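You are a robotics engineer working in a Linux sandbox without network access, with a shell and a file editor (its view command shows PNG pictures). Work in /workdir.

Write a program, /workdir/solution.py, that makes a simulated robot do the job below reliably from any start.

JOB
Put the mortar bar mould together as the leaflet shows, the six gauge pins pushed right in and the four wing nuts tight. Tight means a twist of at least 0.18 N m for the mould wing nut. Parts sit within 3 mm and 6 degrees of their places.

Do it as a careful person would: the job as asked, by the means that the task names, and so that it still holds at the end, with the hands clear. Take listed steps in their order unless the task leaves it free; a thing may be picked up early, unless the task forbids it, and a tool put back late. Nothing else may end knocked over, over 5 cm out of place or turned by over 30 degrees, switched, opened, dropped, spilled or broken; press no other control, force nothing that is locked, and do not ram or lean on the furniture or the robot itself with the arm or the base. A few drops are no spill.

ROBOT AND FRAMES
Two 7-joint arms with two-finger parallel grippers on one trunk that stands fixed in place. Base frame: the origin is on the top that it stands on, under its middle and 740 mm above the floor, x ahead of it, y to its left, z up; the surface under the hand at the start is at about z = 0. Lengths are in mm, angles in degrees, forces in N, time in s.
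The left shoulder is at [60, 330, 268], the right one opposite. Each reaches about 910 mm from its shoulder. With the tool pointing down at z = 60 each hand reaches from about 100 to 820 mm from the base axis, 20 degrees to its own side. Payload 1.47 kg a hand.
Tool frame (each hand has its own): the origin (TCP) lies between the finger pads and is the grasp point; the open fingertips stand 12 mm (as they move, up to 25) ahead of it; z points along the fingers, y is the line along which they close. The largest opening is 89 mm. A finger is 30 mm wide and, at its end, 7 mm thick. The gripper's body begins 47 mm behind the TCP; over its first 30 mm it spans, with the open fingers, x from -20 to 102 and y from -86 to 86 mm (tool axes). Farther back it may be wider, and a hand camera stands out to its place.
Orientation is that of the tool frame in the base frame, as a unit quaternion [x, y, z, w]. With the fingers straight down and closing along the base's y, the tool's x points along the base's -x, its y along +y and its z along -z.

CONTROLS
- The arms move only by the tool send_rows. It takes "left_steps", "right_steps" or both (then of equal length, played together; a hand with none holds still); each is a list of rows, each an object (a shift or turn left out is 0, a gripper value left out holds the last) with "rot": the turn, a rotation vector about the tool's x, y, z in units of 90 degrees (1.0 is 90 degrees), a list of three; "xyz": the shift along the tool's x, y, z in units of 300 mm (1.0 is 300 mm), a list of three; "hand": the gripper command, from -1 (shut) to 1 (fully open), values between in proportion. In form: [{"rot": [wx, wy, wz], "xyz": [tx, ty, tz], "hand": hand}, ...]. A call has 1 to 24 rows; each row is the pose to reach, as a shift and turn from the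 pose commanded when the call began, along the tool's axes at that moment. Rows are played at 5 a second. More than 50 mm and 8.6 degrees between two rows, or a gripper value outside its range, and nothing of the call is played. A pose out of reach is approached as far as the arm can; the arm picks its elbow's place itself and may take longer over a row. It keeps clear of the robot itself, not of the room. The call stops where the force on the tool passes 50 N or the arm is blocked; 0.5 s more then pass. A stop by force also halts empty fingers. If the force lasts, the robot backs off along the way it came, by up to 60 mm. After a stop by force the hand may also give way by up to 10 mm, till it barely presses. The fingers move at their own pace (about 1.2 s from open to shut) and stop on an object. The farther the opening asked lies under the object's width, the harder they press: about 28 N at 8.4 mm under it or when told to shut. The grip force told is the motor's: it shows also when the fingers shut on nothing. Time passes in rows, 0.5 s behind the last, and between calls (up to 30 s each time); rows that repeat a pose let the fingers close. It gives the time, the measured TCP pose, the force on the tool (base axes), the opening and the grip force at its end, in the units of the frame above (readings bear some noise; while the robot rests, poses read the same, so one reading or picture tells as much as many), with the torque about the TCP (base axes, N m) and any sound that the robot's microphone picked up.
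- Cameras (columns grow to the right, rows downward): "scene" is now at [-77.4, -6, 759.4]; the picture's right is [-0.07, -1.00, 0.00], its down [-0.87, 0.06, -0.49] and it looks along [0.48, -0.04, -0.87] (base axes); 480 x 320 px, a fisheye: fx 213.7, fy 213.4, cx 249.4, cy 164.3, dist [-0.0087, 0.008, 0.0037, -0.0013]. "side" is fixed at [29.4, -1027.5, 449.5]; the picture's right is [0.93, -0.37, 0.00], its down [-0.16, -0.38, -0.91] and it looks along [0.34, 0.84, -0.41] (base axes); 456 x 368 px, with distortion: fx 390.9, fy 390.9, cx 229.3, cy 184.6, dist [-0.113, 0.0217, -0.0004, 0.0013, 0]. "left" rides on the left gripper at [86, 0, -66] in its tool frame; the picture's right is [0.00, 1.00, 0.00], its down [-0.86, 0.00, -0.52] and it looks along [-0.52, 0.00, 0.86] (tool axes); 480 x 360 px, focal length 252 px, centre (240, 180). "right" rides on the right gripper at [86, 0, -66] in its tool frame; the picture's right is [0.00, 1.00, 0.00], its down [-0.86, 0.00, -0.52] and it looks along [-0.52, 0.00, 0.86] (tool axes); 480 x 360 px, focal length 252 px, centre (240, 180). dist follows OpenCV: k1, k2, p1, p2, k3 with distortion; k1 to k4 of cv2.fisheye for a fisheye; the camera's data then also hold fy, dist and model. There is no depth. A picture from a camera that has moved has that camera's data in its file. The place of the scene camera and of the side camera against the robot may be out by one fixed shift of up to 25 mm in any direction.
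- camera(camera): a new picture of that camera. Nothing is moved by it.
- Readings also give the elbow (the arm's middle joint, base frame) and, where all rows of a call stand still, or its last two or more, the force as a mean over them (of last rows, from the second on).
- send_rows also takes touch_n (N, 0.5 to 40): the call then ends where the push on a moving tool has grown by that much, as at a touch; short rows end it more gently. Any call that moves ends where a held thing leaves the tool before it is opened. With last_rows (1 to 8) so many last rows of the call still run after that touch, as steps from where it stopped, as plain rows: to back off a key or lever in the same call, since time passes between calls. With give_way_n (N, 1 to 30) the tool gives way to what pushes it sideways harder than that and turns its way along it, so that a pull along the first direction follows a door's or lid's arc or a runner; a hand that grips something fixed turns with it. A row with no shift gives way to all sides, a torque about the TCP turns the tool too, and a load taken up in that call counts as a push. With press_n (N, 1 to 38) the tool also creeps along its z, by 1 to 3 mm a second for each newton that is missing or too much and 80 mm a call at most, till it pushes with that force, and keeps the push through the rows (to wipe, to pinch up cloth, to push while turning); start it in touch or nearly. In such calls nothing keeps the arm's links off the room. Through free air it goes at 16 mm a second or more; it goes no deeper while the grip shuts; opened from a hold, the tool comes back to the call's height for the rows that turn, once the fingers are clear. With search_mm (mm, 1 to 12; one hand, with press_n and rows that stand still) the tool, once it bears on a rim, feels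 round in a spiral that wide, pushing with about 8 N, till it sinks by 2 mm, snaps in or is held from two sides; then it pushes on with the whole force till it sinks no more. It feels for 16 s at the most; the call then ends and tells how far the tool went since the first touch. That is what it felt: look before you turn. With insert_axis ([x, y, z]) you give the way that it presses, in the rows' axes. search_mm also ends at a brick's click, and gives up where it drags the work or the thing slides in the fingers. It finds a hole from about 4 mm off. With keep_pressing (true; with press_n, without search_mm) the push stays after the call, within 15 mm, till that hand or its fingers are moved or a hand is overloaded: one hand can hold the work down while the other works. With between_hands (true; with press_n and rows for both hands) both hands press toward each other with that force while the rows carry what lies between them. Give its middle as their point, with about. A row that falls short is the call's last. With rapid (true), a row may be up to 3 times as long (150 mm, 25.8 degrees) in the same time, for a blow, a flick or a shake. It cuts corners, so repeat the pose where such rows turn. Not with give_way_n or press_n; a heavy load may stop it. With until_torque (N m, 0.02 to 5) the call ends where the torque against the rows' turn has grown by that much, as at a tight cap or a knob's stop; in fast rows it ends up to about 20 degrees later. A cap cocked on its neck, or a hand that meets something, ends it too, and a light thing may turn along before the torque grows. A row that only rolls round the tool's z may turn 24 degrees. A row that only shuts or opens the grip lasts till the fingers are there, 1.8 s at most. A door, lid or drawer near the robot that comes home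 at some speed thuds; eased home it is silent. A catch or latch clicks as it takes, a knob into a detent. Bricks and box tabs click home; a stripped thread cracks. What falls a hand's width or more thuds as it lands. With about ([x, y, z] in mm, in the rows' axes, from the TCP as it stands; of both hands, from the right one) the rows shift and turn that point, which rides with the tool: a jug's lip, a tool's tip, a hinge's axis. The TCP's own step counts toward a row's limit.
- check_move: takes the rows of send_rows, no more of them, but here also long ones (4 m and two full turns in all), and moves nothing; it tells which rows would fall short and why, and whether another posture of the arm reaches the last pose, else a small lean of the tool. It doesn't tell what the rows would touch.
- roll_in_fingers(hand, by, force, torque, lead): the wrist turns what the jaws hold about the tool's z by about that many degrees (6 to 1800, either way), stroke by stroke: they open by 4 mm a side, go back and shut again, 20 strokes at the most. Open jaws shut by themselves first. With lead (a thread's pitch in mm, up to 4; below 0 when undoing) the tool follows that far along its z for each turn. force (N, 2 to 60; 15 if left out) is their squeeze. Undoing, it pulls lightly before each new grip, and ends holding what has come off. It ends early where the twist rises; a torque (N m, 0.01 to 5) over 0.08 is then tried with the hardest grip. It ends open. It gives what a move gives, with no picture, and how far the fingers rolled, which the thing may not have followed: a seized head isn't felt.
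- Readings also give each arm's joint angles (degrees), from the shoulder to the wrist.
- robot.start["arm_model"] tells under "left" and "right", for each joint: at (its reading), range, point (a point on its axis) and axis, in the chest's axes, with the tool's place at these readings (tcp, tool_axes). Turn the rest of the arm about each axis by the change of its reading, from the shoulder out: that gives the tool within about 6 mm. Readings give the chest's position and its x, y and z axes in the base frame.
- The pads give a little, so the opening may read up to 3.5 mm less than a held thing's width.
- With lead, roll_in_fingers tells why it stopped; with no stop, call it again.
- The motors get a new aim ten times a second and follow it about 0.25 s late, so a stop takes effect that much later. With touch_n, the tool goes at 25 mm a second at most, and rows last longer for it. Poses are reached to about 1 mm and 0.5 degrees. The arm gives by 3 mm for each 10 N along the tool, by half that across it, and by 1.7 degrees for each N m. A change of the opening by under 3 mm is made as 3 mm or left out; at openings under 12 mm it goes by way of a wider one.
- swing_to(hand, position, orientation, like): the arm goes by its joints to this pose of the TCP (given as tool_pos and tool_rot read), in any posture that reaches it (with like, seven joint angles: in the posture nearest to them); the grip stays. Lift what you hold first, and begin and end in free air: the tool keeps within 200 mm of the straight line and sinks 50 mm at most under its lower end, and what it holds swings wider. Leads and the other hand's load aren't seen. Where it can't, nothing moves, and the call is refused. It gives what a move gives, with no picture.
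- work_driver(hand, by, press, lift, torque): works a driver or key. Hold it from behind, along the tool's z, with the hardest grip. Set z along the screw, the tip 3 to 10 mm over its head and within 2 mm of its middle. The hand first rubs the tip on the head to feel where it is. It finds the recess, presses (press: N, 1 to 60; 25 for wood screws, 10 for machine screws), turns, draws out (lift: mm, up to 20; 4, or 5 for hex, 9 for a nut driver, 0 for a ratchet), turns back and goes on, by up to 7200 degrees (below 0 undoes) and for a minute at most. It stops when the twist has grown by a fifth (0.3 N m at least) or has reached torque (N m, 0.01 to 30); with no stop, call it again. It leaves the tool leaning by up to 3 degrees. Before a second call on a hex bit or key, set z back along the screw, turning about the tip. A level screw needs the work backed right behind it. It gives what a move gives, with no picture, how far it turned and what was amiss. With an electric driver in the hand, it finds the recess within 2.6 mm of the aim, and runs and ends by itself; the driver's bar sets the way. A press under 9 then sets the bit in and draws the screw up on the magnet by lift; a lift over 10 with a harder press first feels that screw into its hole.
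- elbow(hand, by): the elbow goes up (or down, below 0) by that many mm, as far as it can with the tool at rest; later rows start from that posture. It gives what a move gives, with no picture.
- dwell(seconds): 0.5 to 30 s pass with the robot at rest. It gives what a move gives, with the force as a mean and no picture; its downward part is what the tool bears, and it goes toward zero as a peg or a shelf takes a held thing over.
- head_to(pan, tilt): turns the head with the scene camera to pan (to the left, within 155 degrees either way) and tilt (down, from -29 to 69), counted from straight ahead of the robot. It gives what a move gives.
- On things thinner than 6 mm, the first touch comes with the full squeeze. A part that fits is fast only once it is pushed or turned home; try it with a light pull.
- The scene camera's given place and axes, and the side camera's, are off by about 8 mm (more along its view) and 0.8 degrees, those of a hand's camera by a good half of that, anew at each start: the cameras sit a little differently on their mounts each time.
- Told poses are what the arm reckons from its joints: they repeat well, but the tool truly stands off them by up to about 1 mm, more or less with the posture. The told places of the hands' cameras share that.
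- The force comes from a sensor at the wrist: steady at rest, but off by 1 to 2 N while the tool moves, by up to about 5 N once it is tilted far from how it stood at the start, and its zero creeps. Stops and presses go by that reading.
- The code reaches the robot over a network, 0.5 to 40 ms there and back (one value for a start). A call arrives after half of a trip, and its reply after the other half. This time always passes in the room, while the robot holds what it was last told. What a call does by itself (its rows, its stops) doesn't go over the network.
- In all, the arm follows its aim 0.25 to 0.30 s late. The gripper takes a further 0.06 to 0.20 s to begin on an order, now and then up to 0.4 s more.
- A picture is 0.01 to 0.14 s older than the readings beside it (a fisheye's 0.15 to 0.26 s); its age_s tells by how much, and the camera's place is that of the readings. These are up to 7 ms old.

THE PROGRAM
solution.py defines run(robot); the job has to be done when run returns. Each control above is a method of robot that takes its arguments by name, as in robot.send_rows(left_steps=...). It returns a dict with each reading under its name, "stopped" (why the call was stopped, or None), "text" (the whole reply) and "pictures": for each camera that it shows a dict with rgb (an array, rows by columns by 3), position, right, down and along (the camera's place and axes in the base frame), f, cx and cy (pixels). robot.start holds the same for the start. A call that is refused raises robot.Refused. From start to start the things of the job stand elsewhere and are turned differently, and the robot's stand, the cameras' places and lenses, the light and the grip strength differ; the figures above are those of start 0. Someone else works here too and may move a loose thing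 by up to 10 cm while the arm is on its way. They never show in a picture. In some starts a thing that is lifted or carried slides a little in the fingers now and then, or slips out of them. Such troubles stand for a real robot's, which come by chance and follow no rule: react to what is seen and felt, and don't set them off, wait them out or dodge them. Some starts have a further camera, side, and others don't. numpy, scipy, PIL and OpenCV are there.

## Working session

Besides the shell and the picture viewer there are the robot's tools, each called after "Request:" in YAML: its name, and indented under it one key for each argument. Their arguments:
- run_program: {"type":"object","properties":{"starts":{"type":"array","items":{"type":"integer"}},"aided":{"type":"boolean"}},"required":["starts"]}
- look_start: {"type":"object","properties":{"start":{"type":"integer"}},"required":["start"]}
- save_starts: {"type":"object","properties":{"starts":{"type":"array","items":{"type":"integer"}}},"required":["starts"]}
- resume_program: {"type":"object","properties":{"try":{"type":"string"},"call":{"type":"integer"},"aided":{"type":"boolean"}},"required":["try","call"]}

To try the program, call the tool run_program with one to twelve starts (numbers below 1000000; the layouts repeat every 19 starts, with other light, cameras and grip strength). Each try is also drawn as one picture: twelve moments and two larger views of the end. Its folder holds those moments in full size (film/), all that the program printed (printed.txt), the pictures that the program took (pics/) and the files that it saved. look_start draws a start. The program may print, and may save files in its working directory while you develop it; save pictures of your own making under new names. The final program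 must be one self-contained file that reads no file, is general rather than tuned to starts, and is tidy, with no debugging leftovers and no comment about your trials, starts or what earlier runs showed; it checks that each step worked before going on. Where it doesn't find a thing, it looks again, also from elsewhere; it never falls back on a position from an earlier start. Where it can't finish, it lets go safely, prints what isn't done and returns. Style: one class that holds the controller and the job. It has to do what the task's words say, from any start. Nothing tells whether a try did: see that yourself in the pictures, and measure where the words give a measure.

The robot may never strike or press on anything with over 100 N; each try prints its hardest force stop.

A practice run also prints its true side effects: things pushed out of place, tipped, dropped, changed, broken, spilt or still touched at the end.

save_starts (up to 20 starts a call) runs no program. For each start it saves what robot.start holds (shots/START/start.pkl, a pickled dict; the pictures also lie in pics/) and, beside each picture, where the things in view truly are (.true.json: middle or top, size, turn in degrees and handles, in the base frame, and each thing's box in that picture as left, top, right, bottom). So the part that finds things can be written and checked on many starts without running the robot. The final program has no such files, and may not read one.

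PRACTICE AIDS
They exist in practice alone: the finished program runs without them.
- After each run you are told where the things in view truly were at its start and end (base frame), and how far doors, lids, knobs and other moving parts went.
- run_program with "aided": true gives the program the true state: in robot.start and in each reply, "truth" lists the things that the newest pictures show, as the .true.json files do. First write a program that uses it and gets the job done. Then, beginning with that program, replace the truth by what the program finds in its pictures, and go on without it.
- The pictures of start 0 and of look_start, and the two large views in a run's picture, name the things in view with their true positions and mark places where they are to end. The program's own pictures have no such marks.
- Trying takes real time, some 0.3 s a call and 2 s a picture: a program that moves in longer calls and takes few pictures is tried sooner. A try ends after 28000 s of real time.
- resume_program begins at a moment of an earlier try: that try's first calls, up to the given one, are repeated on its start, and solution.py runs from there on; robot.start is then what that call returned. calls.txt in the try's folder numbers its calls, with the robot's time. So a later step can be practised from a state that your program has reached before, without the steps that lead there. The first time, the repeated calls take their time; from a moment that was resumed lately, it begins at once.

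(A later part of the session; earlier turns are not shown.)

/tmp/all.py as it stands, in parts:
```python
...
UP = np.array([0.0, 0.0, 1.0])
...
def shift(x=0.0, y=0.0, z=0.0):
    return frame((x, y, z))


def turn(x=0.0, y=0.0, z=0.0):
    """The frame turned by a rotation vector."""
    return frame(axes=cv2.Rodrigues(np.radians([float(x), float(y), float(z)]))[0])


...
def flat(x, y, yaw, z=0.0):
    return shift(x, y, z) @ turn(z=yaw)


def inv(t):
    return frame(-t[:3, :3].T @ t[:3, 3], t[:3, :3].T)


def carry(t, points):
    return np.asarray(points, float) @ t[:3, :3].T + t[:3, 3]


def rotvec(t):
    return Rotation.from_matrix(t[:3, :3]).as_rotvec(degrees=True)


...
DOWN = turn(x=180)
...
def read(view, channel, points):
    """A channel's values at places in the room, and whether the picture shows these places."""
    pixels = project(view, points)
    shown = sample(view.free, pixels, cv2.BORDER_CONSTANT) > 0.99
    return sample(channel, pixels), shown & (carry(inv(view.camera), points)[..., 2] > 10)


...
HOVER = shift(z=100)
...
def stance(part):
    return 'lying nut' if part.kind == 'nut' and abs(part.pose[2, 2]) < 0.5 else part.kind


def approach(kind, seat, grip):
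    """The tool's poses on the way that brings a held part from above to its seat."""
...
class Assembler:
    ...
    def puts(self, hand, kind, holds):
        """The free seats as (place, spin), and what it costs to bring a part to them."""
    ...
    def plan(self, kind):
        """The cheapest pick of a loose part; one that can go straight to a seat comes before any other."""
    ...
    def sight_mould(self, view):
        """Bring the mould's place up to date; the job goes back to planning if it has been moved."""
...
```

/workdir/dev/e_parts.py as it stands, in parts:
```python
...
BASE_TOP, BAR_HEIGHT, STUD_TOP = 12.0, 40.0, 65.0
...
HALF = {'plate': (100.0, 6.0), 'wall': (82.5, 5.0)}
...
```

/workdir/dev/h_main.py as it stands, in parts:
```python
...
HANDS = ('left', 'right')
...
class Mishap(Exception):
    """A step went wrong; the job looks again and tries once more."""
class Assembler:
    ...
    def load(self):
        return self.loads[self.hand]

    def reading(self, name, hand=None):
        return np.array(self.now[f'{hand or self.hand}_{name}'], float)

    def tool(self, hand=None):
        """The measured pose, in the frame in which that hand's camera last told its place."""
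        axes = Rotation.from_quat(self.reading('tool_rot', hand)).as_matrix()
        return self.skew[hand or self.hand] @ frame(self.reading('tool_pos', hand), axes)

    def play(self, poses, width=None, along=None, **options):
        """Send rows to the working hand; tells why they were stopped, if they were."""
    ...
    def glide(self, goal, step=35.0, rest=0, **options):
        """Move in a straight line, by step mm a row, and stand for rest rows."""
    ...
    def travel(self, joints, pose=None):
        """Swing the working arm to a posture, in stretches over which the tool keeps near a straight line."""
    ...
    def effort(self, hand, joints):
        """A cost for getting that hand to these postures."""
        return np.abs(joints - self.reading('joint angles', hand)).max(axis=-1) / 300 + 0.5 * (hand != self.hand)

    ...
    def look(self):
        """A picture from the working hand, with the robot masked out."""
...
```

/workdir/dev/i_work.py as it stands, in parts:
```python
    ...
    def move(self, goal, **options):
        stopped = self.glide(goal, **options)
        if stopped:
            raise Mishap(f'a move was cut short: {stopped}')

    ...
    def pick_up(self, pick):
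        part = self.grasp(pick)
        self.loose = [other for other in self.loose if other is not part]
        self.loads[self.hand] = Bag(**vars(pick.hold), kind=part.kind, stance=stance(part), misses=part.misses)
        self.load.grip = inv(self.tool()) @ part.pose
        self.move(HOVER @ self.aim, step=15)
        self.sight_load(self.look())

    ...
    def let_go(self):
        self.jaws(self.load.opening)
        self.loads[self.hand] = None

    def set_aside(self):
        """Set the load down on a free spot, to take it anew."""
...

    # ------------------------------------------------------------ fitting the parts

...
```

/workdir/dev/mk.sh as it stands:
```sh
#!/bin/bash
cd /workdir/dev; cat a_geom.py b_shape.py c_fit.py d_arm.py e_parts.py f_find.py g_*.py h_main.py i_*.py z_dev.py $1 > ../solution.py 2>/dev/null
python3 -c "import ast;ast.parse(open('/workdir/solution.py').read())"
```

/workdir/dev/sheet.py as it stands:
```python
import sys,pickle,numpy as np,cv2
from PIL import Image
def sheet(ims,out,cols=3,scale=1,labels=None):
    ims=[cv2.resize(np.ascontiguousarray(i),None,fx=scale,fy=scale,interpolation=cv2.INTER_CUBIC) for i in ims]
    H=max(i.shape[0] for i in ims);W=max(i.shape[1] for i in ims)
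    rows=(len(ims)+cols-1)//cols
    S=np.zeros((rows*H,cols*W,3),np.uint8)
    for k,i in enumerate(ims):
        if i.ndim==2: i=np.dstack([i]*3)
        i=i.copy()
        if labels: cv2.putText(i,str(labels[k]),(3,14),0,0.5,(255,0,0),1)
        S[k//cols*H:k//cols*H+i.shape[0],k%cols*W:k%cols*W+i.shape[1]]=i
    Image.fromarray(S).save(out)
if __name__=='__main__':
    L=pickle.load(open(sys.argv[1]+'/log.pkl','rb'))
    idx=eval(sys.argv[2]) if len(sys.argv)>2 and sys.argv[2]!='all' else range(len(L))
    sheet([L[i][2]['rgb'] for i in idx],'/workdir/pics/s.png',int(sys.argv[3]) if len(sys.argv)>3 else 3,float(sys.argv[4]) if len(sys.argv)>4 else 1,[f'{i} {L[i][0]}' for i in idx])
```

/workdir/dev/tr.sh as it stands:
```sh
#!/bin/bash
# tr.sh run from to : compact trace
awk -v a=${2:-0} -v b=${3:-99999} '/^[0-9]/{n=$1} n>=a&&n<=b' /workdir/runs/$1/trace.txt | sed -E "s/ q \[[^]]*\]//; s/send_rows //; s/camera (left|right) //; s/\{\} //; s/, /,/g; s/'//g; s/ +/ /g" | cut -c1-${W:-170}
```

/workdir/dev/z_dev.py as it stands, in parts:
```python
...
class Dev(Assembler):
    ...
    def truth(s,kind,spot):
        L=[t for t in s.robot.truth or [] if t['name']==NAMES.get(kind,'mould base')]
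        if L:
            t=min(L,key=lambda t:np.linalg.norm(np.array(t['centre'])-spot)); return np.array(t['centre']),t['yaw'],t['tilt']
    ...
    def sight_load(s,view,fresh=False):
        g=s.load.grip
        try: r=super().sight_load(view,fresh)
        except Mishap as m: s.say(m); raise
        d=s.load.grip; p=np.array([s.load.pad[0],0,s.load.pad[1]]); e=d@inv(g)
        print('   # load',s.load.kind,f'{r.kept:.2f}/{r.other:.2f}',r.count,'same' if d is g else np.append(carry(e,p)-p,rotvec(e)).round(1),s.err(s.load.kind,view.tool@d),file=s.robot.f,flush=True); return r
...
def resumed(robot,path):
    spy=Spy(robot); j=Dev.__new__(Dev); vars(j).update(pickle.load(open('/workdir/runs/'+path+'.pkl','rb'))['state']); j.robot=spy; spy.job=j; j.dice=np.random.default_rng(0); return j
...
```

View /workdir/start0/pics/000_scene.png

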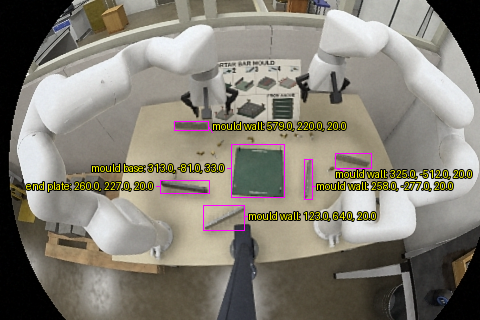

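```bash
cd /workdir; ls runs; cat runs/021_start0/printed.txt | head -70; cat dev/v.py dev/dbg.py; head -c 2500 sum.txt
```

```text
002_start0
003_start0
004_start0
005_start0
006_start0
007_start0
008_start0
009_start0
009_start11
009_start5
010_start0
011_start0
012_start0
013_start0
014_start0
015_start0
016_start0
017_start0
018_start0
019_start0
020_start0
021_start0
37.508608890485284
True
49 13 0 0 -12
0 0 0
   above [ 0.4  0.6 41. ] [-0.  -0.3 -0.2] F [ 0.11  0.62 -5.  ] T [-0.1  -0.   -0.01] 
   wiggled [ 0.4 -0.  36.4] [-0.  -0.3 -0.2] F [ 1.08  0.25 -5.3 ] T [-0.08 -0.04  0.02] 
   deeper [ 0.6  0.4 32.7] [ 0.2 -0.2  0. ] F [ 0.69 -0.61 -4.6 ] T [-0.05 -0.08 -0.05] 
   level 33.07406364764343 54
   refit [-0.2 -0.1 -0.3 -0.   0.3 -0.2] [ 0.9  0.2  0.  -0.3 -0.1 -0.6  0.  -0.1 -0.3 -0. ]
1.5 0 0
   above [ 1.1  0.5 41.8] [0.1 0.3 0. ] F [-0.35  0.35 -5.1 ] T [-0.06 -0.07 -0.01] 
   wiggled [ 1.3  0.5 36.9] [-0.   0.1  0.4] F [-0.79 -0.11 -5.4 ] T [-0.13 -0.08 -0.02] 
   deeper [ 0.9  0.  33.3] [-0.2  0.1  0.4] F [-0.06 -0.31 -5.1 ] T [-0.06 -0.03 -0.04] 
   level 33.381208312696444 62
   refit [-0.1 -0.1  0.4 -0.   0.1 -0. ] [-0.4  0.1  0.  -0.6 -0.1 -0.5 -0.  -0.1 -0.2 -0. ]
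0 1.2 0
   above [-0.3  1.6 41.7] [-0.1  0.1 -0.1] F [-0.28  0.57 -5.  ] T [-0.09 -0.07 -0.01] 
   wiggled [-1.   1.9 37.7] [-0.1  0.5 -0.3] F [-0.62  0.82 -2.9 ] T [-0.02  0.1  -0.05] 
   deeper [-1.1  2.  34.1] [-0.1  0.4 -0. ] F [-1.03  0.86 -2.6 ] T [-0.09  0.07 -0.03] 
   level 39.21721889068359 71
   refit [ 0.2  0.2 -0.4 -0.   0.5  0. ] [-0.2 -0.1 -0.  -0.1 -0.2 -0.7 -0.  -0.  -0.1 -0. ]
-1.2 -1.2 0
   above [-0.8 -1.6 42.1] [ 0.  -0.1  0.1] F [-0.27  0.47 -5.1 ] T [-0.08 -0.06 -0.02] 
   wiggled [-2.2 -1.5 38.2] [0.1 0.3 0.3] F [-0.47  1.15 -2.5 ] T [-0.02  0.16 -0.07] 
   deeper [-2.1 -0.9 34.4] [-0.   0.1  0.4] F [-1.    0.67 -1.9 ] T [-0.06  0.22 -0.02] 
   level 37.51162848842351 80
   refit [1.3 0.1 0.  0.  1.1 0.1] [ 0.3  0.2 -0.  -0.3 -0.1 -0.8 -0.  -0.   0.1 -0. ]
0 0 0.5
   above [ 0.4 -0.7 41.6] [-0.2 -0.1  0.8] F [ 0.11  0.62 -4.8 ] T [-0.09 -0.   -0.02] 
   wiggled [-1.   0.1 37.9] [ 0.1 -0.1  0.5] F [-0.18  0.58 -3.4 ] T [-0.06  0.17 -0.02] 
   deeper [ 0.5  0.3 33.1] [ 0.2 -0.2  0.8] F [ 2.73  1.4  -4.2 ] T [-0.12 -0.02 -0.08] 
   level 33.799036670452296 88
   refit [-0.3  0.   1.   0.   1.5 -0. ] [-0.1 -0.3  0.  -0.1  0.1 -0.7 -0.1  0.1  0.  -0. ]
0 -2 0
   above [-0.7 -2.1 41.7] [ 0.4  0.  -0.1] F [ 0.3   0.75 -4.8 ] T [-0.1   0.01 -0.03] 
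   wiggled [-1.7 -2.  38.5] [ 0.5  0.1 -0.3] F [-0.65  1.02 -3.1 ] T [-0.06  0.1  -0.06] 
   deeper [-1.4 -1.9 34.4] [ 0.4  0.6 -0.2] F [ 1.13  2.07 -0.9 ] T [-0.09  0.29 -0.11] 
   level 38.19691656939683 97
   refit [ 1.6  0.1 -0.   0.   1.1  0. ] [-0.4  0.3  0.   0.   0.2 -0.2 -0.   0.1 -0.2 -0.1]
0 0 -0.8
   above [ 0.2 -0.4 41.6] [ 0.  -0.1 -0.7] F [ 0.12  0.62 -4.8 ] T [-0.08 -0.   -0.02] 
   wiggled [-0.2 -0.9 39.1] [-0.2 -0.3 -0.2] F [ 2.7  -0.54 -0.2 ] T [-0.15  0.07  0.12] 
   deeper [-1.   0.  34.2] [-0.1  0.  -0.5] F [ 1.1   0.05 -1.4 ] T [-0.12  0.2   0.02] 
   level 34.23391686746984 105
[108 t=388.2 real=421] the wall is not seen between the fingers
Traceback (most recent call last):
  File "solution.py", line 1834, in run
    j.move(approach('wall',seat,j.load.grip)[0]); v=j.look(); r=j.sight_load(v); m=j.sight_mould(v); print('   refit',r.x.round(1),m.x.round(1))
                                                                ~~~~~~~~~~~~^^^
  File "solution.py", line 1804, in sight_load
    try: r=super().sight_load(view)
           ~~~~~~~~~~~~~~~~~~^^^^^^
  File "solution.py", line 1560, in sight_load
    raise Mishap(f'the {load.kind} is not seen between the fingers')
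<run_path>.Mishap: the wall is not seen between the fingers
"python3 v.py run n n n : pictures with model overlay"
from dbg import *
run=sys.argv[1]; ims=[]; scale=int(os.environ.get('Z',1))
for n in sys.argv[2:]:
    j,v,d=restore(f'/workdir/runs/{run}/v{int(n):03d}.pkl'); C=inv(v.camera)
    if os.environ.get('RAW'): ims.append(cv2.resize(v.rgb,None,fx=scale,fy=scale,interpolation=cv2.INTER_CUBIC)); continue
    try:
        if j.load: j.sight_load(v)
    except Mishap as m: print(m)
    r=j.fit_mould(v,(6,4,3,2,1.5)); print(n,d['where'],'mould',round(r.score,2),r.count)
    if r.score>.5: j.base,j.plates=r.base,r.plates
    I={}
    things=[(k,j.seat(k,i)) for k in('wall','pin') for i in j.fitted[k]]+[('plate',j.base@j.plates[i]) for i in j.fitted['plate']]
    bl=[p for k,t in things for p in placed_solids(SHAPES[k],C@t)]
    draw([(v,SHAPES['base'],C@j.base,bl,False)]+[(v,SHAPES[k],C@t,[],False) for k,t in things if k=='plate'],scale,(255,0,0),I)
    draw([(v,SHAPES[p.kind],C@p.pose,[],False) for p in j.loose],scale,(0,0,255),I)
    if j.load: draw([(v,SHAPES[j.load.kind],C@v.tool@j.load.grip,[],False)],scale,(255,255,0),I)
    ims+=list(I.values())
sheet(ims,'/workdir/pics/s.png',min(len(ims),3 if scale==1 else 2),1)
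import pickle,sys,glob,os,time,json
sys.path.insert(0,'/workdir/dev')
from sheet import sheet
open('/tmp/all.py','w').write(''.join(open(f).read() for f in sorted(glob.glob('/workdir/dev/[a-i]_*.py'))+['/workdir/dev/z_dev.py']))
exec(compile(open('/tmp/all.py').read(),'/tmp/all.py','exec'))
np.set_printoptions(precision=2,suppress=True,linewidth=200)
S=lambda s:pickle.load(open(f'/workdir/shots/{s}/start.pkl','rb'))
def draw(items,scale=2,colour=(255,0,0),ims=None):
    ims={} if ims is None else ims
    for view,body,local,bl,own in items:
        if id(view) not in ims: ims[id(view)]=cv2.resize(view.rgb,None,fx=scale,fy=scale,interpolation=cv2.INTER_CUBIC)
        im=ims[id(view)]; e=seen_edges(view,body,local,bl,own)
        for p in (e.pixels+.5)*scale-.5: cv2.circle(im,(int(round(p[0])),int(round(p[1]))),0 if scale<3 else 1,colour,-1)
    return list(ims.values())
def restore(path):
    d=pickle.load(open(path,'rb')); j=Dev.__new__(Dev); vars(j).update(d['state']); j.dice=np.random.default_rng(0)
    j.robot=Bag(truth=d['truth'],camera=lambda camera:{'pictures':{camera:d['picture']}},calls=0,T=0,f=open('/dev/null','w'))
    v=None
    if d['camera']!='scene': v=j.look(); v.rgb=d['picture']['rgb']
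    return j,v,d
def shots(run,word=''):
    out=[]
    for p in sorted(glob.glob(f'/workdir/runs/{run}/v*.pkl')):
        if word in ' '.join(pickle.load(open(p,'rb'))['where']): out.append(p)
    return out
def layout(s):
    "all true things of a layout"
    T={}
    for f in glob.glob(f'/workdir/shots/{s%19}/pics/*.true.json'):
        for t in json.load(open(f))['things']: T[tuple(t['centre'])]=t
    return list(T.values())
== start 0 ['scene', 'right', 'left', 'side'] [385.6, 67.5, 302.7] [377.7, -266.4, 349.1] [-0.1, -0.1, 268.0]
   end plate [135.0, -508.0, 20.0] [12.0, 200.0, 40.0] 166.0 0 
   end plate [260.0, 227.0, 20.0] [12.0, 200.0, 40.0] -12.0 0 
   gauge pin [295.0, -392.0, 7.0] [40.0, 16.0, 14.0] 110.0 0 
   gauge pin [326.0, 273.0, 7.0] [40.0, 16.0, 14.0] -171.0 0 
   gauge pin [408.0, 101.0, 7.0] [40.0, 16.0, 14.0] -147.0 0 
   gauge pin [471.0, 72.0, 7.0] [40.0, 16.0, 14.0] -44.0 0 
   gauge pin [476.0, -349.0, 7.0] [40.0, 16.0, 14.0] 177.0 0 
   gauge pin [484.0, -285.0, 7.0] [40.0, 16.0, 14.0] -114.0 0 
   mould base [313.0, -81.0, 33.0] [204.0, 216.0, 65.0] 82.0 0 
   mould wall [123.0, 64.0, 20.0] [165.0, 10.0, 40.0] 114.0 0 
   mould wall [258.0, -277.0, 20.0] [165.0, 10.0, 40.0] -16.0 0 
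   mould wall [325.0, -512.0, 20.0] [165.0, 10.0, 40.0] 71.0 0 
   mould wall [579.0, 220.0, 20.0] [165.0, 10.0, 40.0] 80.0 0 
   mould wing nut [421.0, 162.0, 11.0] [36.0, 12.0, 21.0] -93.0 0 
   mould wing nut [478.0, -64.0, 6.0] [36.0, 12.0, 21.0] -139.0 90 
   mould wing nut [489.0, -218.0, 6.0] [36.0, 12.0, 21.0] 91.0 90 
== start 1 ['scene', 'right', 'left', 'side'] [342.4, 190.1, 351.0] [665.5, -330.1, 216.5] [0.0, 0.0, 267.9]
   end plate [205.0, -205.0, 20.0] [12.0, 200.0, 40.0] 92.0 0 
   end plate [463.0, -189.0, 20.0] [12.0, 200.0, 40.0] -92.0 0 
   gauge pin [153.0, 52.0, 7.0] [40.0, 16.0, 14.0] -8.0 0 
   gauge pin [246.0, 176.0, 7.0] [40.0, 16.0, 14.0] 80.0 0 
   gauge pin [285.0, -18.0, 7.0] [40.0, 16.0, 14.0] -19.0 0 
   gauge pin [599.0, 118.0, 7.0] [40.0, 16.0, 14.0] 42.0 0 
   gauge pin [642.0, -38.0, 7.0] [40.0, 16.0, 14.0] 155.0 0 
   gauge pin [754.0, 103.0, 7.0] [40.0, 16.0, 14.0] -179.0 0 
   mould base [453.0, 46.0, 33.0] [204.0, 216.0, 65.0] 90.0 0 
   mould wall [93.0, 41.0, 20.0] [165.0, 10.0, 40.0] 97.0 0 
   mould wall [206.0, -142.0, 20.0] [165.0, 10.0, 40.0] 176.0 0 
   mould wall [753.0, -198.0, 20.0] [165.0, 10.0, 40.0] -163.0 0 
   mould wall [868.0, -57.0, 20.0] [165.0, 10.0, 40.0] 175.0 0 
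   mould wing nut [251.0, 119.0, 6.0] [36.0, 12.0, 21.0] 132.0 90 
   mould wing nut [324.0, 187.0, 6.0] [36.0, 12.0, 21.0] -179.0 90 
   mould wing nut [672.0, 131.0, 11.0] [36.0, 12.0, 21.0] -37.0 0 
== start 2 ['scene', 'right', 'left', 'side'] [383.0, 80.0, 322.1] [402.5, -292.4, 280.5] [0.1, -0.0, 268.1]
   end plate [238.0, 269.0, 20.0] [12.0, 200.0, 40.0] 28.0 0 
   end plate [282.0, -258.0, 20.0] [12.0, 200.0, 40.0] 94.0 0 
   gauge pin [164
```

```bash
cd /workdir/dev; python3 - <<'E'
import pickle
d=pickle.load(open('/workdir/shots/0/start.pkl','rb')); print(d['arm_model']['left']['range'])
E
cat e4.py e5.py e6.py; grep -h -i -E "left the|slip|leaves|lost|fell|thud" /workdir/runs/*/trace.txt /workdir/runs/*/printed.txt 2>/dev/null | cut -c1-300 | head; cat /workdir/runs/021_start0/calls.txt | tail -3; ls /workdir/runs/021_start0 | head -30
```

```text
[[-175.0, 175.0], [-116.0, 118.0], [-175.0, 175.0], [-3.0, 181.0], [-175.0, 175.0], [-95.0, 178.0], [-175.0, 175.0]]
def run(robot):
    x=X(robot); x.park('right')
    G,q=x.best([flat(421,162,-93+a,100)@DOWN for a in(0,180)]); x.swing(G,q); x.jaws(40)
    x.rel(z=-40); x.pic('pre','nut',(421,162))
    x.rel(z=-32,step=10); x.jaws(0); x.rel(z=100); x.pic('held','nut',(421,162))
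    S=np.array([415.1,-8.5])
    G,q=x.best([flat(*S,a,130)@DOWN for a in range(0,360,10)],j7=120); x.swing(G,q)
    x.rel(z=-30); x.pic('over','nut',S)
    x.rel(z=-15,step=2,touch_n=3); x.pic('on','nut',S)
    for i in range(6):
        x.roll(180,press_n=4)
        x.pic('turned','nut',S)
        x.jaws(46); x.roll(-180); x.jaws(0)
    x.jaws(46); x.rel(z=50); x.pic('end','nut',S)
B=flat(313,-81,82)
def barpick(x,P,name,kind):
    opts=[P@flat(0,0,a)@shift(10,0,39)@DOWN for a in (0,180)]
    G,q=x.best([shift(z=100)@o for o in opts]); x.swing(G,q); x.jaws(40); x.pic('pre',name,P[:2,3])
    x.rel(z=-100); x.jaws(0); g=inv(x.aim[x.hand])@P; x.rel(z=100); x.pic('held',name,P[:2,3]); return g
def run(robot):
    x=X(robot); x.park('right')
    g=barpick(x,flat(260,227,78+180),'plate','plate')
    D=B@PLACES['plate'][1]
    G,q=x.best([shift(z=100)@D@inv(g)]); x.swing(G,q); x.rel(z=-40); x.pic('over','plate',D[:2,3])
    x.rel(z=-65,step=4,touch_n=5); x.pic('on','plate',D[:2,3])
    x.rows([x.aim['left']]*5,press_n=10); x.say('press'); x.pic('on','plate',D[:2,3])
    x.jaws(40); x.rel(z=100); x.pic('off','plate',D[:2,3])
    # lying nut: its up direction
    t=[t for t in robot.start['truth'] if 'nut' in t['name']]; print(t)
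    G,q=x.best([flat(478,-64,a,110)@DOWN for a in (150,180,210)]); x.swing(G,q); x.pic('nut','nut',(478,-64))
B=flat(313.3,-80.6,82.2)
def barpick(x,P,name):
    opts=[P@flat(0,0,a)@shift(10,0,39)@DOWN for a in (0,180)]
    G,q=x.best([shift(z=100)@o for o in opts]); x.swing(G,q); x.jaws(30); x.pic('pre',name,P[:2,3])
    x.rel(z=-100); x.jaws(0); g=inv(x.aim[x.hand])@P; x.rel(z=100); x.pic('held',name,P[:2,3]); return g
def barput(x,g,Ds,name):
    G,q=x.best([shift(z=100)@D@inv(g) for D in Ds]); D=Ds[0]; x.swing(G,q); x.rel(z=-42); x.pic('over',name,D[:2,3])
    x.rel(z=-61,step=4,touch_n=8); x.pic('on',name,D[:2,3])
    if x.get('tool_pos')[2]>60:
        x.rows([x.aim[x.hand]]*5,press_n=10,search_mm=3); x.say('search'); print(x.now['text'][-300:]); x.pic('on',name,D[:2,3])
    x.jaws(30); x.rel(z=100); x.pic('off',name,D[:2,3])
def run(robot):
    import os; print(os.getcwd(),os.path.exists('/workdir/shots/0/start.pkl'))
    x=X(robot); x.park('right')
    barput(x,barpick(x,flat(260,227,78+180),'plate'),[B@PLACES['plate'][1]],'plate')
    x.park('left'); x.hand='right'
    barput(x,barpick(x,flat(135,-508,166+90),'plate'),[B@PLACES['plate'][0]],'plate')
    barput(x,barpick(x,flat(258,-277,-16),'wall'),[B@PLACES['wall'][1]@turn(z=a) for a in(0,180)],'wall')
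    x.park('right'); x.hand='left'
    barput(x,barpick(x,flat(123,64,114),'wall'),[B@PLACES['wall'][2]@turn(z=a) for a in(0,180)],'wall')
    P=flat(408,101.5,-147.3)@shift(-4,0,7)
    G,q=x.best([shift(z=100)@P@shift(-16.6,0,19.8)@turn(z=a)@DOWN for a in(180,)]); x.swing(G,q); x.jaws(34); x.rel(z=-100); x.jaws(0); g=inv(x.aim['left'])@P
    x.rel(z=100); x.pic('pin','pin',P[:2,3])
    D=B@PLACES['pin'][4]; G,q=x.best([shift(z=80)@D@shift(-30)@inv(g)]); x.swing(G,q); x.rel(z=-80); x.pic('pin','pin',D[:2,3])
    x.line(D@shift(2)@inv(g),step=3,touch_n=6); x.pic('pin','pin',D[:2,3])
    for f in (10,20):
        x.rows([x.aim['left']]*10,press_n=f,insert_axis=[-1,0,0],search_mm=3); x.say('search'); print(x.now['text'][-300:]); x.pic('pin','pin',D[:2,3])
23 send_rows right 2 {} t 135.7 [355.2, -19.7, 135.1] F [-0.3, -0.3, -0.1] T [0.05, -0.05, -0.02] w 0.0 22.5 q [42, 4, 1, 128, 9, 55, 44] stopped in row 2 (right hand): the held thing left the tool; the commanded pose is now the 
roll 180 33.2 [414.6, 0.7, 89.7] J7 -12.3 F [-0.7, 0.1, 1.3] T [0.0, -0.01, -0.01] 0.0 stopped in row 3 (left hand): the held thing left the tool; the commanded pose is now the measured one
<run_path>.Mishap: a move was cut short: stopped in row 2 (right hand): the held thing left the tool; the commanded pose is now the measured one
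217 387.1 s send_rows
218 388.2 s send_rows
219 388.2 s camera
calls.txt
film
film.png
pics
printed.txt
solution.py
trace.txt
v001.pkl
v002.pkl
v003.pkl
v004.pkl
v005.pkl
v006.pkl
v007.pkl
v008.pkl
v009.pkl
v010.pkl
v011.pkl
v012.pkl
v013.pkl
v014.pkl
v015.pkl
v016.pkl
v017.pkl
v018.pkl
v019.pkl
v020.pkl
v021.pkl
v022.pkl
v023.pkl
```

```bash
cd /workdir/dev; python3 - <<'E'
s=open('i_work.py').read()
s=s[:s.index("    # ------------------------------------------------------------ fitting the parts")]
s=s.replace("stance=stance(part), misses=part.misses)","stance=stance(part), misses=part.misses, tries=0)")
s=s.replace("""        self.move(HOVER @ self.aim, step=15)
        self.sight_load(self.look())""","""        self.move(HOVER @ self.aim, step=15)
        self.sight_load(self.look(), fresh=True)""")
open('i_work.py','w').write(s.rstrip('\n')+'\n')
E
cat > i_xfit.py <<'E'

    # ------------------------------------------------------------ fitting the parts

    def place_of_load(self, seat):
        return inv(seat) @ self.tool() @ self.load.grip

    def line_up(self, pose, back):
        """Bring the load to a pose by way of a point just before it, where the arm's sag is taken out."""
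        goal = pose @ inv(self.load.grip)
        self.move(shift(*back) @ goal, step=12)
        self.aims[self.hand] = self.tool()
        self.move(goal, step=5, rest=2)

    def wiggle(self, way, depth, radius, **options):
        """Go depth along the z of a frame while weaving across it, so that a part slips off any rim."""
        rows = np.arange(1, 25)
        weave = radius * np.sin(2 * np.pi * rows[:, None] / (8, 6, 12)) * (1, 1, 0.35)
        return self.play([way @ flat(*sway, depth * row / 24) @ inv(way) @ self.aim
                          for row, sway in zip(rows, weave)], **options)

    def wrench(self):
        return np.concatenate([self.reading('ft_force'), self.reading('wrist_torque')])

    def ease(self, free):
        """Shift and turn away from what pushes the load sideways; free is the wrench with nothing touched."""
        x, y, _, _, _, twist = self.wrench() - free
        spot = self.aim[:3, 3]
        step = np.clip((0.25 * x, 0.25 * y, 3 * twist), (-1, -1, -0.5), (1, 1, 0.5))
        self.move(shift(*spot) @ flat(*step) @ shift(*-spot) @ self.aim)

    def deliver(self):
        """Bring the load to the handiest free seat, or else to a spot from where it can go there."""
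        load = self.load
        seats, costs, joints = self.puts(self.hand, load.kind, [load])
        costs = costs[0] + self.effort(self.hand, joints[0])
        load.tries += 1
        if load.tries > 4 or not np.isfinite(costs.min()):
            self.set_aside()
            return
        i, spin = seats[costs.argmin()]
        above = approach(load.kind, self.seat(load.kind, i) @ turn(z=spin), load.grip)[0]
        self.travel(joints[0, costs.argmin()], above)
        view = self.look()
        self.sight_load(view)
        self.sight_mould(view)
        put_in = {'pin': self.insert_pin, 'nut': self.start_nut}.get(load.kind, self.lower_bar)
        put_in(self.seat(load.kind, i) @ turn(z=spin))
        self.fitted[load.kind].add(i)

    def level_bar(self, seat):
        """If the bar has swivelled in the fingers, raise its low end; tells the height of the other above the seat."""
        aim, load = self.aim, self.load
        self.sight_load(self.look())
        self.aims[self.hand] = aim
        place = self.place_of_load(seat)
        tilt = rotvec(place)[1]
        end = carry(place, (-np.sign(tilt) * HALF[load.kind][0] * 0.92, 0, 0))
        if abs(tilt) > 1:
            self.move(seat @ shift(*end) @ turn(y=-tilt) @ shift(*-end) @ inv(seat) @ self.aim, step=1.2)
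        return end[2]

    def sink_bar(self, seat, free, entry):
        """Work a bar down stage by stage; tells whether it came to rest on the base."""
        for _ in range(14):
            height = self.place_of_load(seat)[2, 3]
            stopped = self.wiggle(seat @ DOWN, min(height + 4, 4 if height > entry - 6 else 11), 1.1, touch_n=9)
            height = self.level_bar(seat)
            if stopped and height < 2:
                return True
            if height > entry - 2.5:
                return False
            if stopped:
                self.move(shift(z=2.5) @ self.aim, step=1, rest=2)
            self.ease(free)
        return False

    def lower_bar(self, seat):
        load = self.load
        entry = STUD_TOP - BASE_TOP if load.kind == 'plate' else BAR_HEIGHT
        self.line_up(shift(z=entry + 1.5) @ seat, 5 * UP)
        free = self.wrench()
        self.wiggle(seat @ DOWN, 4.5, 1.3 + 0.3 * load.tries)
        if not self.sink_bar(seat, free, entry):
            for _ in range(int((entry + 14 - self.place_of_load(seat)[2, 3]) / 11)):
                self.wiggle(seat @ DOWN, -11, 0.8)
            raise Mishap(f'the {load.kind} did not go in')
        if load.kind == 'plate':
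            self.move(shift(*-seat[:3, 1] * (1.8 + self.place_of_load(seat)[1, 3])) @ self.aim, step=1, rest=1)
        self.let_go()
        self.move(HOVER @ self.aim, step=20)
E
cat > r4.py <<'E'
def run(robot):
    j=resumed(robot,'021_start0/v010'); j.now=robot.start; j.skew=dict(j.offsets); j.aims={h:j.tool(h) for h in HANDS}
    print(j.hand,j.fitted,j.loads,[(p.kind,p.spot.round()) for p in j.loose])
    j.pick_up(j.plan('pin'))
    load=j.load; seats,costs,joints=j.puts(j.hand,'pin',[load]); print(costs); k=costs[0].argmin(); i,spin=seats[k]
    S=lambda: j.seat('pin',i)
    j.travel(joints[0,k],approach('pin',S(),load.grip)[0]); v=j.look(); j.sight_load(v); j.sight_mould(v); print(j.robot.calls,j.robot.n,j.hand,i,load.pitch,load.grip)
    def where(w):
        m=j.place_of_load(seat); print('  ',w,m[:3,3].round(1),rotvec(m).round(1),'F',seat[:3,:3].T@j.reading('ft_force'),'T',seat[:3,:3].T@j.reading('wrist_torque'),(j.now['stopped'] or '')[:20])
    def tru():
        aim=j.aim; v=j.look(); j.aims[j.hand]=aim; t=j.truth('pin',seat[:3,3]); b=j.truth('base',j.base[:3,3]); print('     truth',carry(inv(seat),t[0])-(4,0,0),t[1:],b)
    seat=S(); j.move(approach('pin',seat,load.grip)[1],step=15)
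    for dy,dz in ((0,0),(1.5,0),(0,1.5),(0,-1.5),(-2.2,0),(0,0)):
        print(dy,dz); 
        j.line_up(seat@shift(-25.5,dy,dz),-5*seat[:3,0]); where('before'); tru()
        j.wiggle(seat@turn(y=90),4.5,1.5,touch_n=8); where('wiggled')
        j.glide(shift(*8*seat[:3,0])@j.aim,step=1,touch_n=6); where('deeper'); tru()
        j.move(shift(*(-29-j.place_of_load(seat)[0,3])*seat[:3,0])@j.aim,step=3); v=j.look(); j.sight_load(v)
    j.line_up(seat@shift(-25.5),-5*seat[:3,0]); j.wiggle(seat@turn(y=90),4.5,1.5,touch_n=8)
    for f in (4,8,14,20):
        j.glide(shift(*(3-j.place_of_load(seat)[0,3])*seat[:3,0])@j.aim,step=1,touch_n=f); where(f'home {f}'); tru()
    j.let_go(); tru(); j.move(shift(z=35)@j.aim,step=15); tru()
E
./mk.sh r4.py; sed -n 30,34p /workdir/runs/021_start0/trace.txt | cut -c1-200
```

```text
25 send_rows right 24 {'touch_n': 9} t 210.5 [297.2, -167.0, 53.9] F [-0.5, -0.7, -6.9] T [0.04, -0.02, -0.03] w 12.0 27.7 q [80, -25, -50, 169, -68, 31, -81]  
26 camera right v008 ['run', 'sink_bar', 'level_bar']
   # height 6.556347203939172 [-0.3 -0.1  0.2]
27 send_rows right 1 {} t 211.3 [296.7, -167.0, 53.5] F [-0.7, -0.7, -6.8] T [0.04, -0.06, 0.04] w 12.0 28.2 q [80, -24, -50, 169, -68, 31, -80]  
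28 send_rows right 24 {'touch_n': 9} t 215.4 [296.1, -167.1, 48.9] F [0.0, -0.1, -6.7] T [0.04, -0.02, 0.03] w 12.0 27.7 q [80, -23, -50, 169, -69, 30, -79] stopped in row 18 (right hand): the force o
```

Request:
resume_program:
  try: "021_start0"
  call: 143
  aided: true

```text
start 0: the program ran to its end; ended at 328 s after 77 calls; force stops 0; side effects: none; picture: runs/022_start0/film.png
truly, at the start (base frame, mm): mould base middle [313.0, -81.0, 33.0], turned 82.0 degrees; end plate middle [260.0, 227.0, 20.0], turned -12.0 degrees; gauge pin middle [326.0, 273.0, 7.0], turned -171.0 degrees; gauge pin middle [471.0, 72.0, 7.0], turned -44.0 degrees; gauge pin middle [408.0, 101.0, 7.0], turned -147.0 degrees; mould wall middle [123.0, 64.0, 20.0], turned 114.0 degrees; mould wall middle [579.0, 220.0, 20.0], turned 80.0 degrees; end plate middle [135.0, -508.0, 20.0], turned 166.0 degrees; gauge pin middle [295.0, -392.0, 7.0], turned 110.0 degrees; gauge pin middle [484.0, -285.0, 7.0], turned -114.0 degrees; gauge pin middle [476.0, -349.0, 7.0], turned 177.0 degrees; mould wall middle [325.0, -512.0, 20.0], turned 71.0 degrees; mould wall middle [258.0, -277.0, 20.0], turned -16.0 degrees; mould wing nut middle [478.0, -64.0, 6.0], turned -139.0 degrees; mould wing nut middle [421.0, 162.0, 11.0], turned -93.0 degrees; mould wing nut middle [489.0, -218.0, 6.0], turned 91.0 degrees
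truly, at the end (base frame, mm): mould base middle [313.0, -82.0, 33.0], turned 82.0 degrees; end plate middle [325.0, 3.0, 32.0], turned -98.0 degrees; gauge pin middle [326.0, 273.0, 7.0], turned -171.0 degrees; gauge pin middle [286.0, 50.0, 7.0], turned -15.0 degrees; gauge pin middle [408.0, 101.0, 7.0], turned -147.0 degrees; mould wall middle [123.0, 64.0, 20.0], turned 114.0 degrees; mould wall middle [579.0, 220.0, 20.0], turned 80.0 degrees; end plate middle [301.0, -167.0, 32.0], turned 82.0 degrees; gauge pin middle [295.0, -392.0, 7.0], turned 110.0 degrees; gauge pin middle [484.0, -285.0, 7.0], turned -114.0 degrees; gauge pin middle [476.0, -349.0, 7.0], turned 177.0 degrees; mould wall middle [325.0, -512.0, 20.0], turned 71.0 degrees; mould wall middle [258.0, -277.0, 20.0], turned -16.0 degrees; mould wing nut middle [478.0, -64.0, 6.0], turned -139.0 degrees; mould wing nut middle [421.0, 162.0, 11.0], turned -93.0 degrees; mould wing nut middle [489.0, -218.0, 6.0], turned 91.0 degrees
eper [-23.2   0.7   2.6] [0.1 0.2 0.2] F [-0.67 -0.3  -0.1 ] T [ 0.01  0.09 -0.02] stopped in row 6 (ri
     truth [-24.41   0.64   3.3 ] (-96.0, 2) (array([313., -81.,  33.]), 82.0, 0)
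0 -1.5
   before [-24.8   0.   -2.2] [ 0.2 -0.2  0.1] F [ 0.34 -0.26 -0.1 ] T [ 0.03  0.06 -0.02] 
     truth [-32.33  -0.47   3.3 ] (-96.0, 5) (array([313., -81.,  33.]), 82.0, 0)
   wiggled [-19.8  -0.2  -1.5] [-0.1 -0.3  0.2] F [ 0.21 -0.07 -0.2 ] T [-0.01  0.04 -0.01] 
   deeper [-17.5  -0.4  -1.6] [ 0.2 -0.   0.2] F [-0.1  -0.01  0.2 ] T [0.03 0.1  0.  ] stopped in row 8 (ri
     truth [-24.27  -0.35   3.3 ] (-96.0, 5) (array([313., -81.,  33.]), 82.0, 0)
-2.2 0
   before [-24.9  -2.    0.3] [ 0.2  0.  -0.2] F [ 0.44 -0.24 -0.1 ] T [ 0.03  0.07 -0.01] 
     truth [-32.05  -2.45   5.3 ] (-97.0, 5) (array([313., -81.,  33.]), 82.0, 0)
   wiggled [-20.1  -2.1   0.2] [-0.4  0.1 -0.1] F [ 0.23 -0.17 -0.1 ] T [ 0.01  0.04 -0.01] 
   deeper [-17.   -1.9   0.8] [-0.2  0.1  0.1] F [-0.5  -0.07  0.1 ] T [ 0.01  0.04 -0.02] stopped in row 8 (ri
     truth [-23.99  -2.33   5.3 ] (-97.0, 5) (array([313., -81.,  33.]), 82.0, 0)
0 0
   before [-26.   -0.7  -0.5] [-0.2  0.3 -0.3] F [ 0.23 -0.17 -0.1 ] T [ 0.    0.05 -0.01] 
     truth [-33.32  -0.61   4.3 ] (-97.0, 5) (array([313., -81.,  33.]), 82.0, 0)
   wiggled [-21.6  -0.5   0.2] [-0.2 -0.1 -0.4] F [ 0.24 -0.27 -0.4 ] T [ 0.03  0.05 -0.01] 
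   deeper [-17.4   0.    1.1] [-0.2  0.1 -0.2] F [-0.4  -0.06  0.2 ] T [0.01 0.07 0.  ] stopped in row 8 (ri
     truth [-24.27  -0.35   6.3 ] (-97.0, 5) (array([313., -81.,  33.]), 82.0, 0)
   home 4 [-17.5  -0.1   0.8] [-0.1  0.6  0. ] F [-0.3  -0.04 -0.1 ] T [ 0.    0.04 -0.01] stopped in row 9 (ri
     truth [-24.27  -0.35   6.3 ] (-97.0, 5) (array([313., -81.,  33.]), 82.0, 0)
   home 8 [-17.3  -0.6   0.9] [-0.1  0.7  0.1] F [-0.59 -0.08  0.3 ] T [ 0.    0.06 -0.01] stopped in row 7 (ri
     truth [-24.13  -1.34   5.3 ] (-96.0, 6) (array([313., -81.,  33.]), 82.0, 0)
   home 14 [-16.  -1.   1.] [-0.3  1.   0.2] F [-0.11  0.09 -1.3 ] T [0.01 0.09 0.  ] stopped in row 11 (r
     truth [-24.13  -1.34   5.3 ] (-96.0, 10) (array([313., -82.,  33.]), 82.0, 0)
   home 20 [-5.2 -0.2  3.6] [-0.2  1.3  0. ] F [-12.76   2.45  -1.9 ] T [0.04 0.28 0.09] 
     truth [-18.19  -0.5    3.3 ] (-97.0, 25) (array([313., -82.,  33.]), 82.0, 0)
     truth [-39.11   4.64 -24.7 ] (-15.0, 120) (array([313., -82.,  33.]), 82.0, 0)
     truth [-39.11   4.64 -24.7 ] (-15.0, 120) (array([313., -82.,  33.]), 82.0, 0)
```

```bash
cd /workdir/dev; head -24 ../runs/022_start0/printed.txt | cut -c1-200; ./tr.sh 022_start0 0 26; Z=2 python3 v.py 022_start0 2 3 4 5
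```

```text
left {'plate': {0, 1}, 'wall': set(), 'pin': set(), 'nut': set()} {'left': None, 'right': None} [('pin', array([324., 273.,   7.])), ('nut', array([420., 163.,  11.])), ('pin', array([407., 103.,   7.
[[2.28 3.25  inf 0.97 0.97 0.96]]
13 4 right 5 0 [[ -1.    -0.01   0.   -17.48]
 [ -0.01   1.    -0.08   0.53]
 [ -0.    -0.08  -1.    19.56]
 [  0.     0.     0.     1.  ]]
0 0
   before [-25.6   0.5   0. ] [-0.3 -0.2  0.2] F [ 0.13 -0.18  0.  ] T [ 0.03  0.01 -0.01] 
     truth [-26.39   0.36  -0.7 ] (-98.0, 5) (array([313., -81.,  33.]), 82.0, 0)
   wiggled [-20.7   0.2   0.3] [-0.3 -0.1  0.3] F [ 0.44 -0.24  0.8 ] T [ 0.02  0.   -0.02] 
   deeper [-13.1   0.5   0.4] [-0.2 -0.   0.4] F [-0.09 -0.11  0.4 ] T [ 0.02  0.   -0.01] 
     truth [-14.23   0.05   0.3 ] (-98.0, 5) (array([313., -81.,  33.]), 82.0, 0)
1.5 0
   before [-25.6   0.8  -0.4] [-0.3 -0.1  0.1] F [ 0.23 -0.17 -0.1 ] T [ 0.02  0.04 -0.01] 
     truth [-27.38   0.22   0.3 ] (-96.0, 3) (array([313., -81.,  33.]), 82.0, 0)
   wiggled [-21.2   0.9  -0.2] [-0.3  0.  -0.3] F [-0.68 -0.9  -1.5 ] T [-0.01  0.13 -0.04] 
   deeper [-13.    0.5  -0.5] [-0.3 -0.1 -0.1] F [ 0.31 -0.06  0.  ] T [-0.01  0.06 -0.01] 
     truth [-14.23   0.05   0.3 ] (-97.0, 2) (array([313., -81.,  33.]), 82.0, 0)
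0 1.5
   before [-25.4   0.1   1.6] [ 0.2 -0.1 -0.1] F [ 0.13 -0.18 -0.1 ] T [ 0.02  0.02 -0.01] 
     truth [-26.39   0.36   2.3 ] (-97.0, 2) (array([313., -81.,  33.]), 82.0, 0)
   wiggled [-23.1  -0.2   3.5] [0.1 0.1 0.2] F [-3.75  0.08  0.1 ] T [ 0.01  0.11 -0.01] 
   deeper [-23.2   0.7   2.6] [0.1 0.2 0.2] F [-0.67 -0.3  -0.1 ] T [ 0.01  0.09 -0.02] stopped in row 6 (ri
     truth [-24.41   0.64   3.3 ] (-96.0, 2) (array([313., -81.,  33.]), 82.0, 0)
1 right 1 t 222.4 [295.9,-168.4,148.6] F [-0.4,-0.1,0.2] T [0.01,-0.05,-0.01] w 51.9 0.0 
2 swing_to right 0 t 224.8 [453.9,87.8,124.1] F [-0.2,-0.1,0.4] T [0.01,-0.03,0.0] w 51.9 0.1 
3 v001 [pick_up,grasp,locate]
4 right 1 t 226.4 [453.9,87.3,124.1] F [-0.2,-0.4,0.4] T [0.06,-0.03,-0.01] w 32.1 0.1 
5 right 4 t 227.7 [454.6,86.0,64.8] F [-0.3,0.0,0.2] T [0.0,-0.05,0.0] w 32.1 0.0 
6 v002 [run,pick_up,grasp]
7 right 1 t 228.5 [455.0,85.4,56.9] F [-0.1,-0.2,0.4] T [0.03,-0.02,-0.01] w 32.1 0.0 
8 right 7 {touch_n: 6} t 230.5 [454.8,85.2,24.7] F [-0.1,-0.2,0.2] T [0.03,-0.01,-0.01] w 32.1 0.1 
9 right 1 t 231.7 [454.8,85.2,24.6] F [-0.2,-0.4,0.2] T [0.05,-0.02,-0.01] w 16.0 28.2 
10 right 7 t 233.6 [455.0,85.5,124.6] F [-0.2,-0.3,-0.1] T [0.05,-0.04,-0.01] w 16.0 27.9 
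11 v003 [_run_code,run,pick_up]
 # load pin 0.61/0.66 116 [ 0.1 0.2 0.1 -4.8 0. 0.5] err[ 0.8 -0.2 0.2] yaw0.1 tilt0
12 swing_to right 0 t 236.0 [277.3,13.5,121.8] F [-0.3,-0.3,-0.1] T [0.04,-0.05,-0.01] w 16.0 27.3 
13 v004 [_run_module_as_main,_run_code,run]
 # load pin 0.68/0.72 109 same err[ 1.1 -0.6 0.4] yaw0.2 tilt5
 # mould 0.66 624 [-1.27 0.78 -0.07 -0.3 0.02 -0.06 0. -0.05 -1. -0. ] err[ 0.1 -2.2 -33.3] yaw0.0 tilt0
14 right 5 t 237.7 [283.3,59.4,80.6] F [-0.6,-0.4,0.1] T [0.06,-0.09,-0.02] w 16.0 27.6 
15 right 3 t 239.0 [283.3,63.0,48.4] F [-0.2,-0.5,-0.1] T [0.09,-0.02,-0.01] w 16.0 28.0 
16 right 4 t 240.4 [283.3,57.4,49.1] F [-0.2,-0.1,0.0] T [0.01,-0.03,-0.01] w 16.0 27.8 
17 v005 [_run_code,run,tru]
18 right 24 {touch_n: 8} t 245.8 [282.3,52.7,49.4] F [-0.3,-0.4,0.8] T [0.0,-0.02,-0.02] w 16.0 28.0 
19 right 8 {touch_n: 6} t 247.9 [281.5,45.1,49.5] F [-0.1,0.1,0.4] T [0.0,-0.02,-0.01] w 16.0 28.0 
20 v006 [_run_code,run,tru]
21 right 6 t 249.7 [283.4,61.0,49.2] F [-0.3,-0.4,-0.2] T [0.06,-0.04,-0.02] w 16.0 28.4 
22 v007 [_run_module_as_main,_run_code,run]
 # load pin 0.55/0.65 107 [-0.1 0. 0.1 3.5 2.4 1.2] err[-0.1 -1.6 -0.4] yaw-2.1 tilt5
23 right 1 t 250.9 [284.5,63.1,50.0] F [-0.4,-0.3,-0.2] T [0.05,-0.06,-0.01] w 16.0 27.9 
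24 right 3 t 252.1 [282.3,58.8,49.1] F [-0.2,-0.2,-0.1] T [0.04,-0.03,-0.01] w 16.0 27.7 
25 v008 [_run_code,run,tru]
26 right 24 {touch_n: 8} t 257.5 [281.9,54.3,49.2] F [-0.8,0.8,-1.5] T [0.13,-0.01,-0.04] w 16.0 28.5 
2 ['run', 'pick_up', 'grasp'] mould 0.78 206
3 ['_run_code', 'run', 'pick_up'] mould 0.68 408
4 ['_run_module_as_main', '_run_code', 'run'] mould 0.66 624
5 ['_run_code', 'run', 'tru'] mould 0.51 154
```

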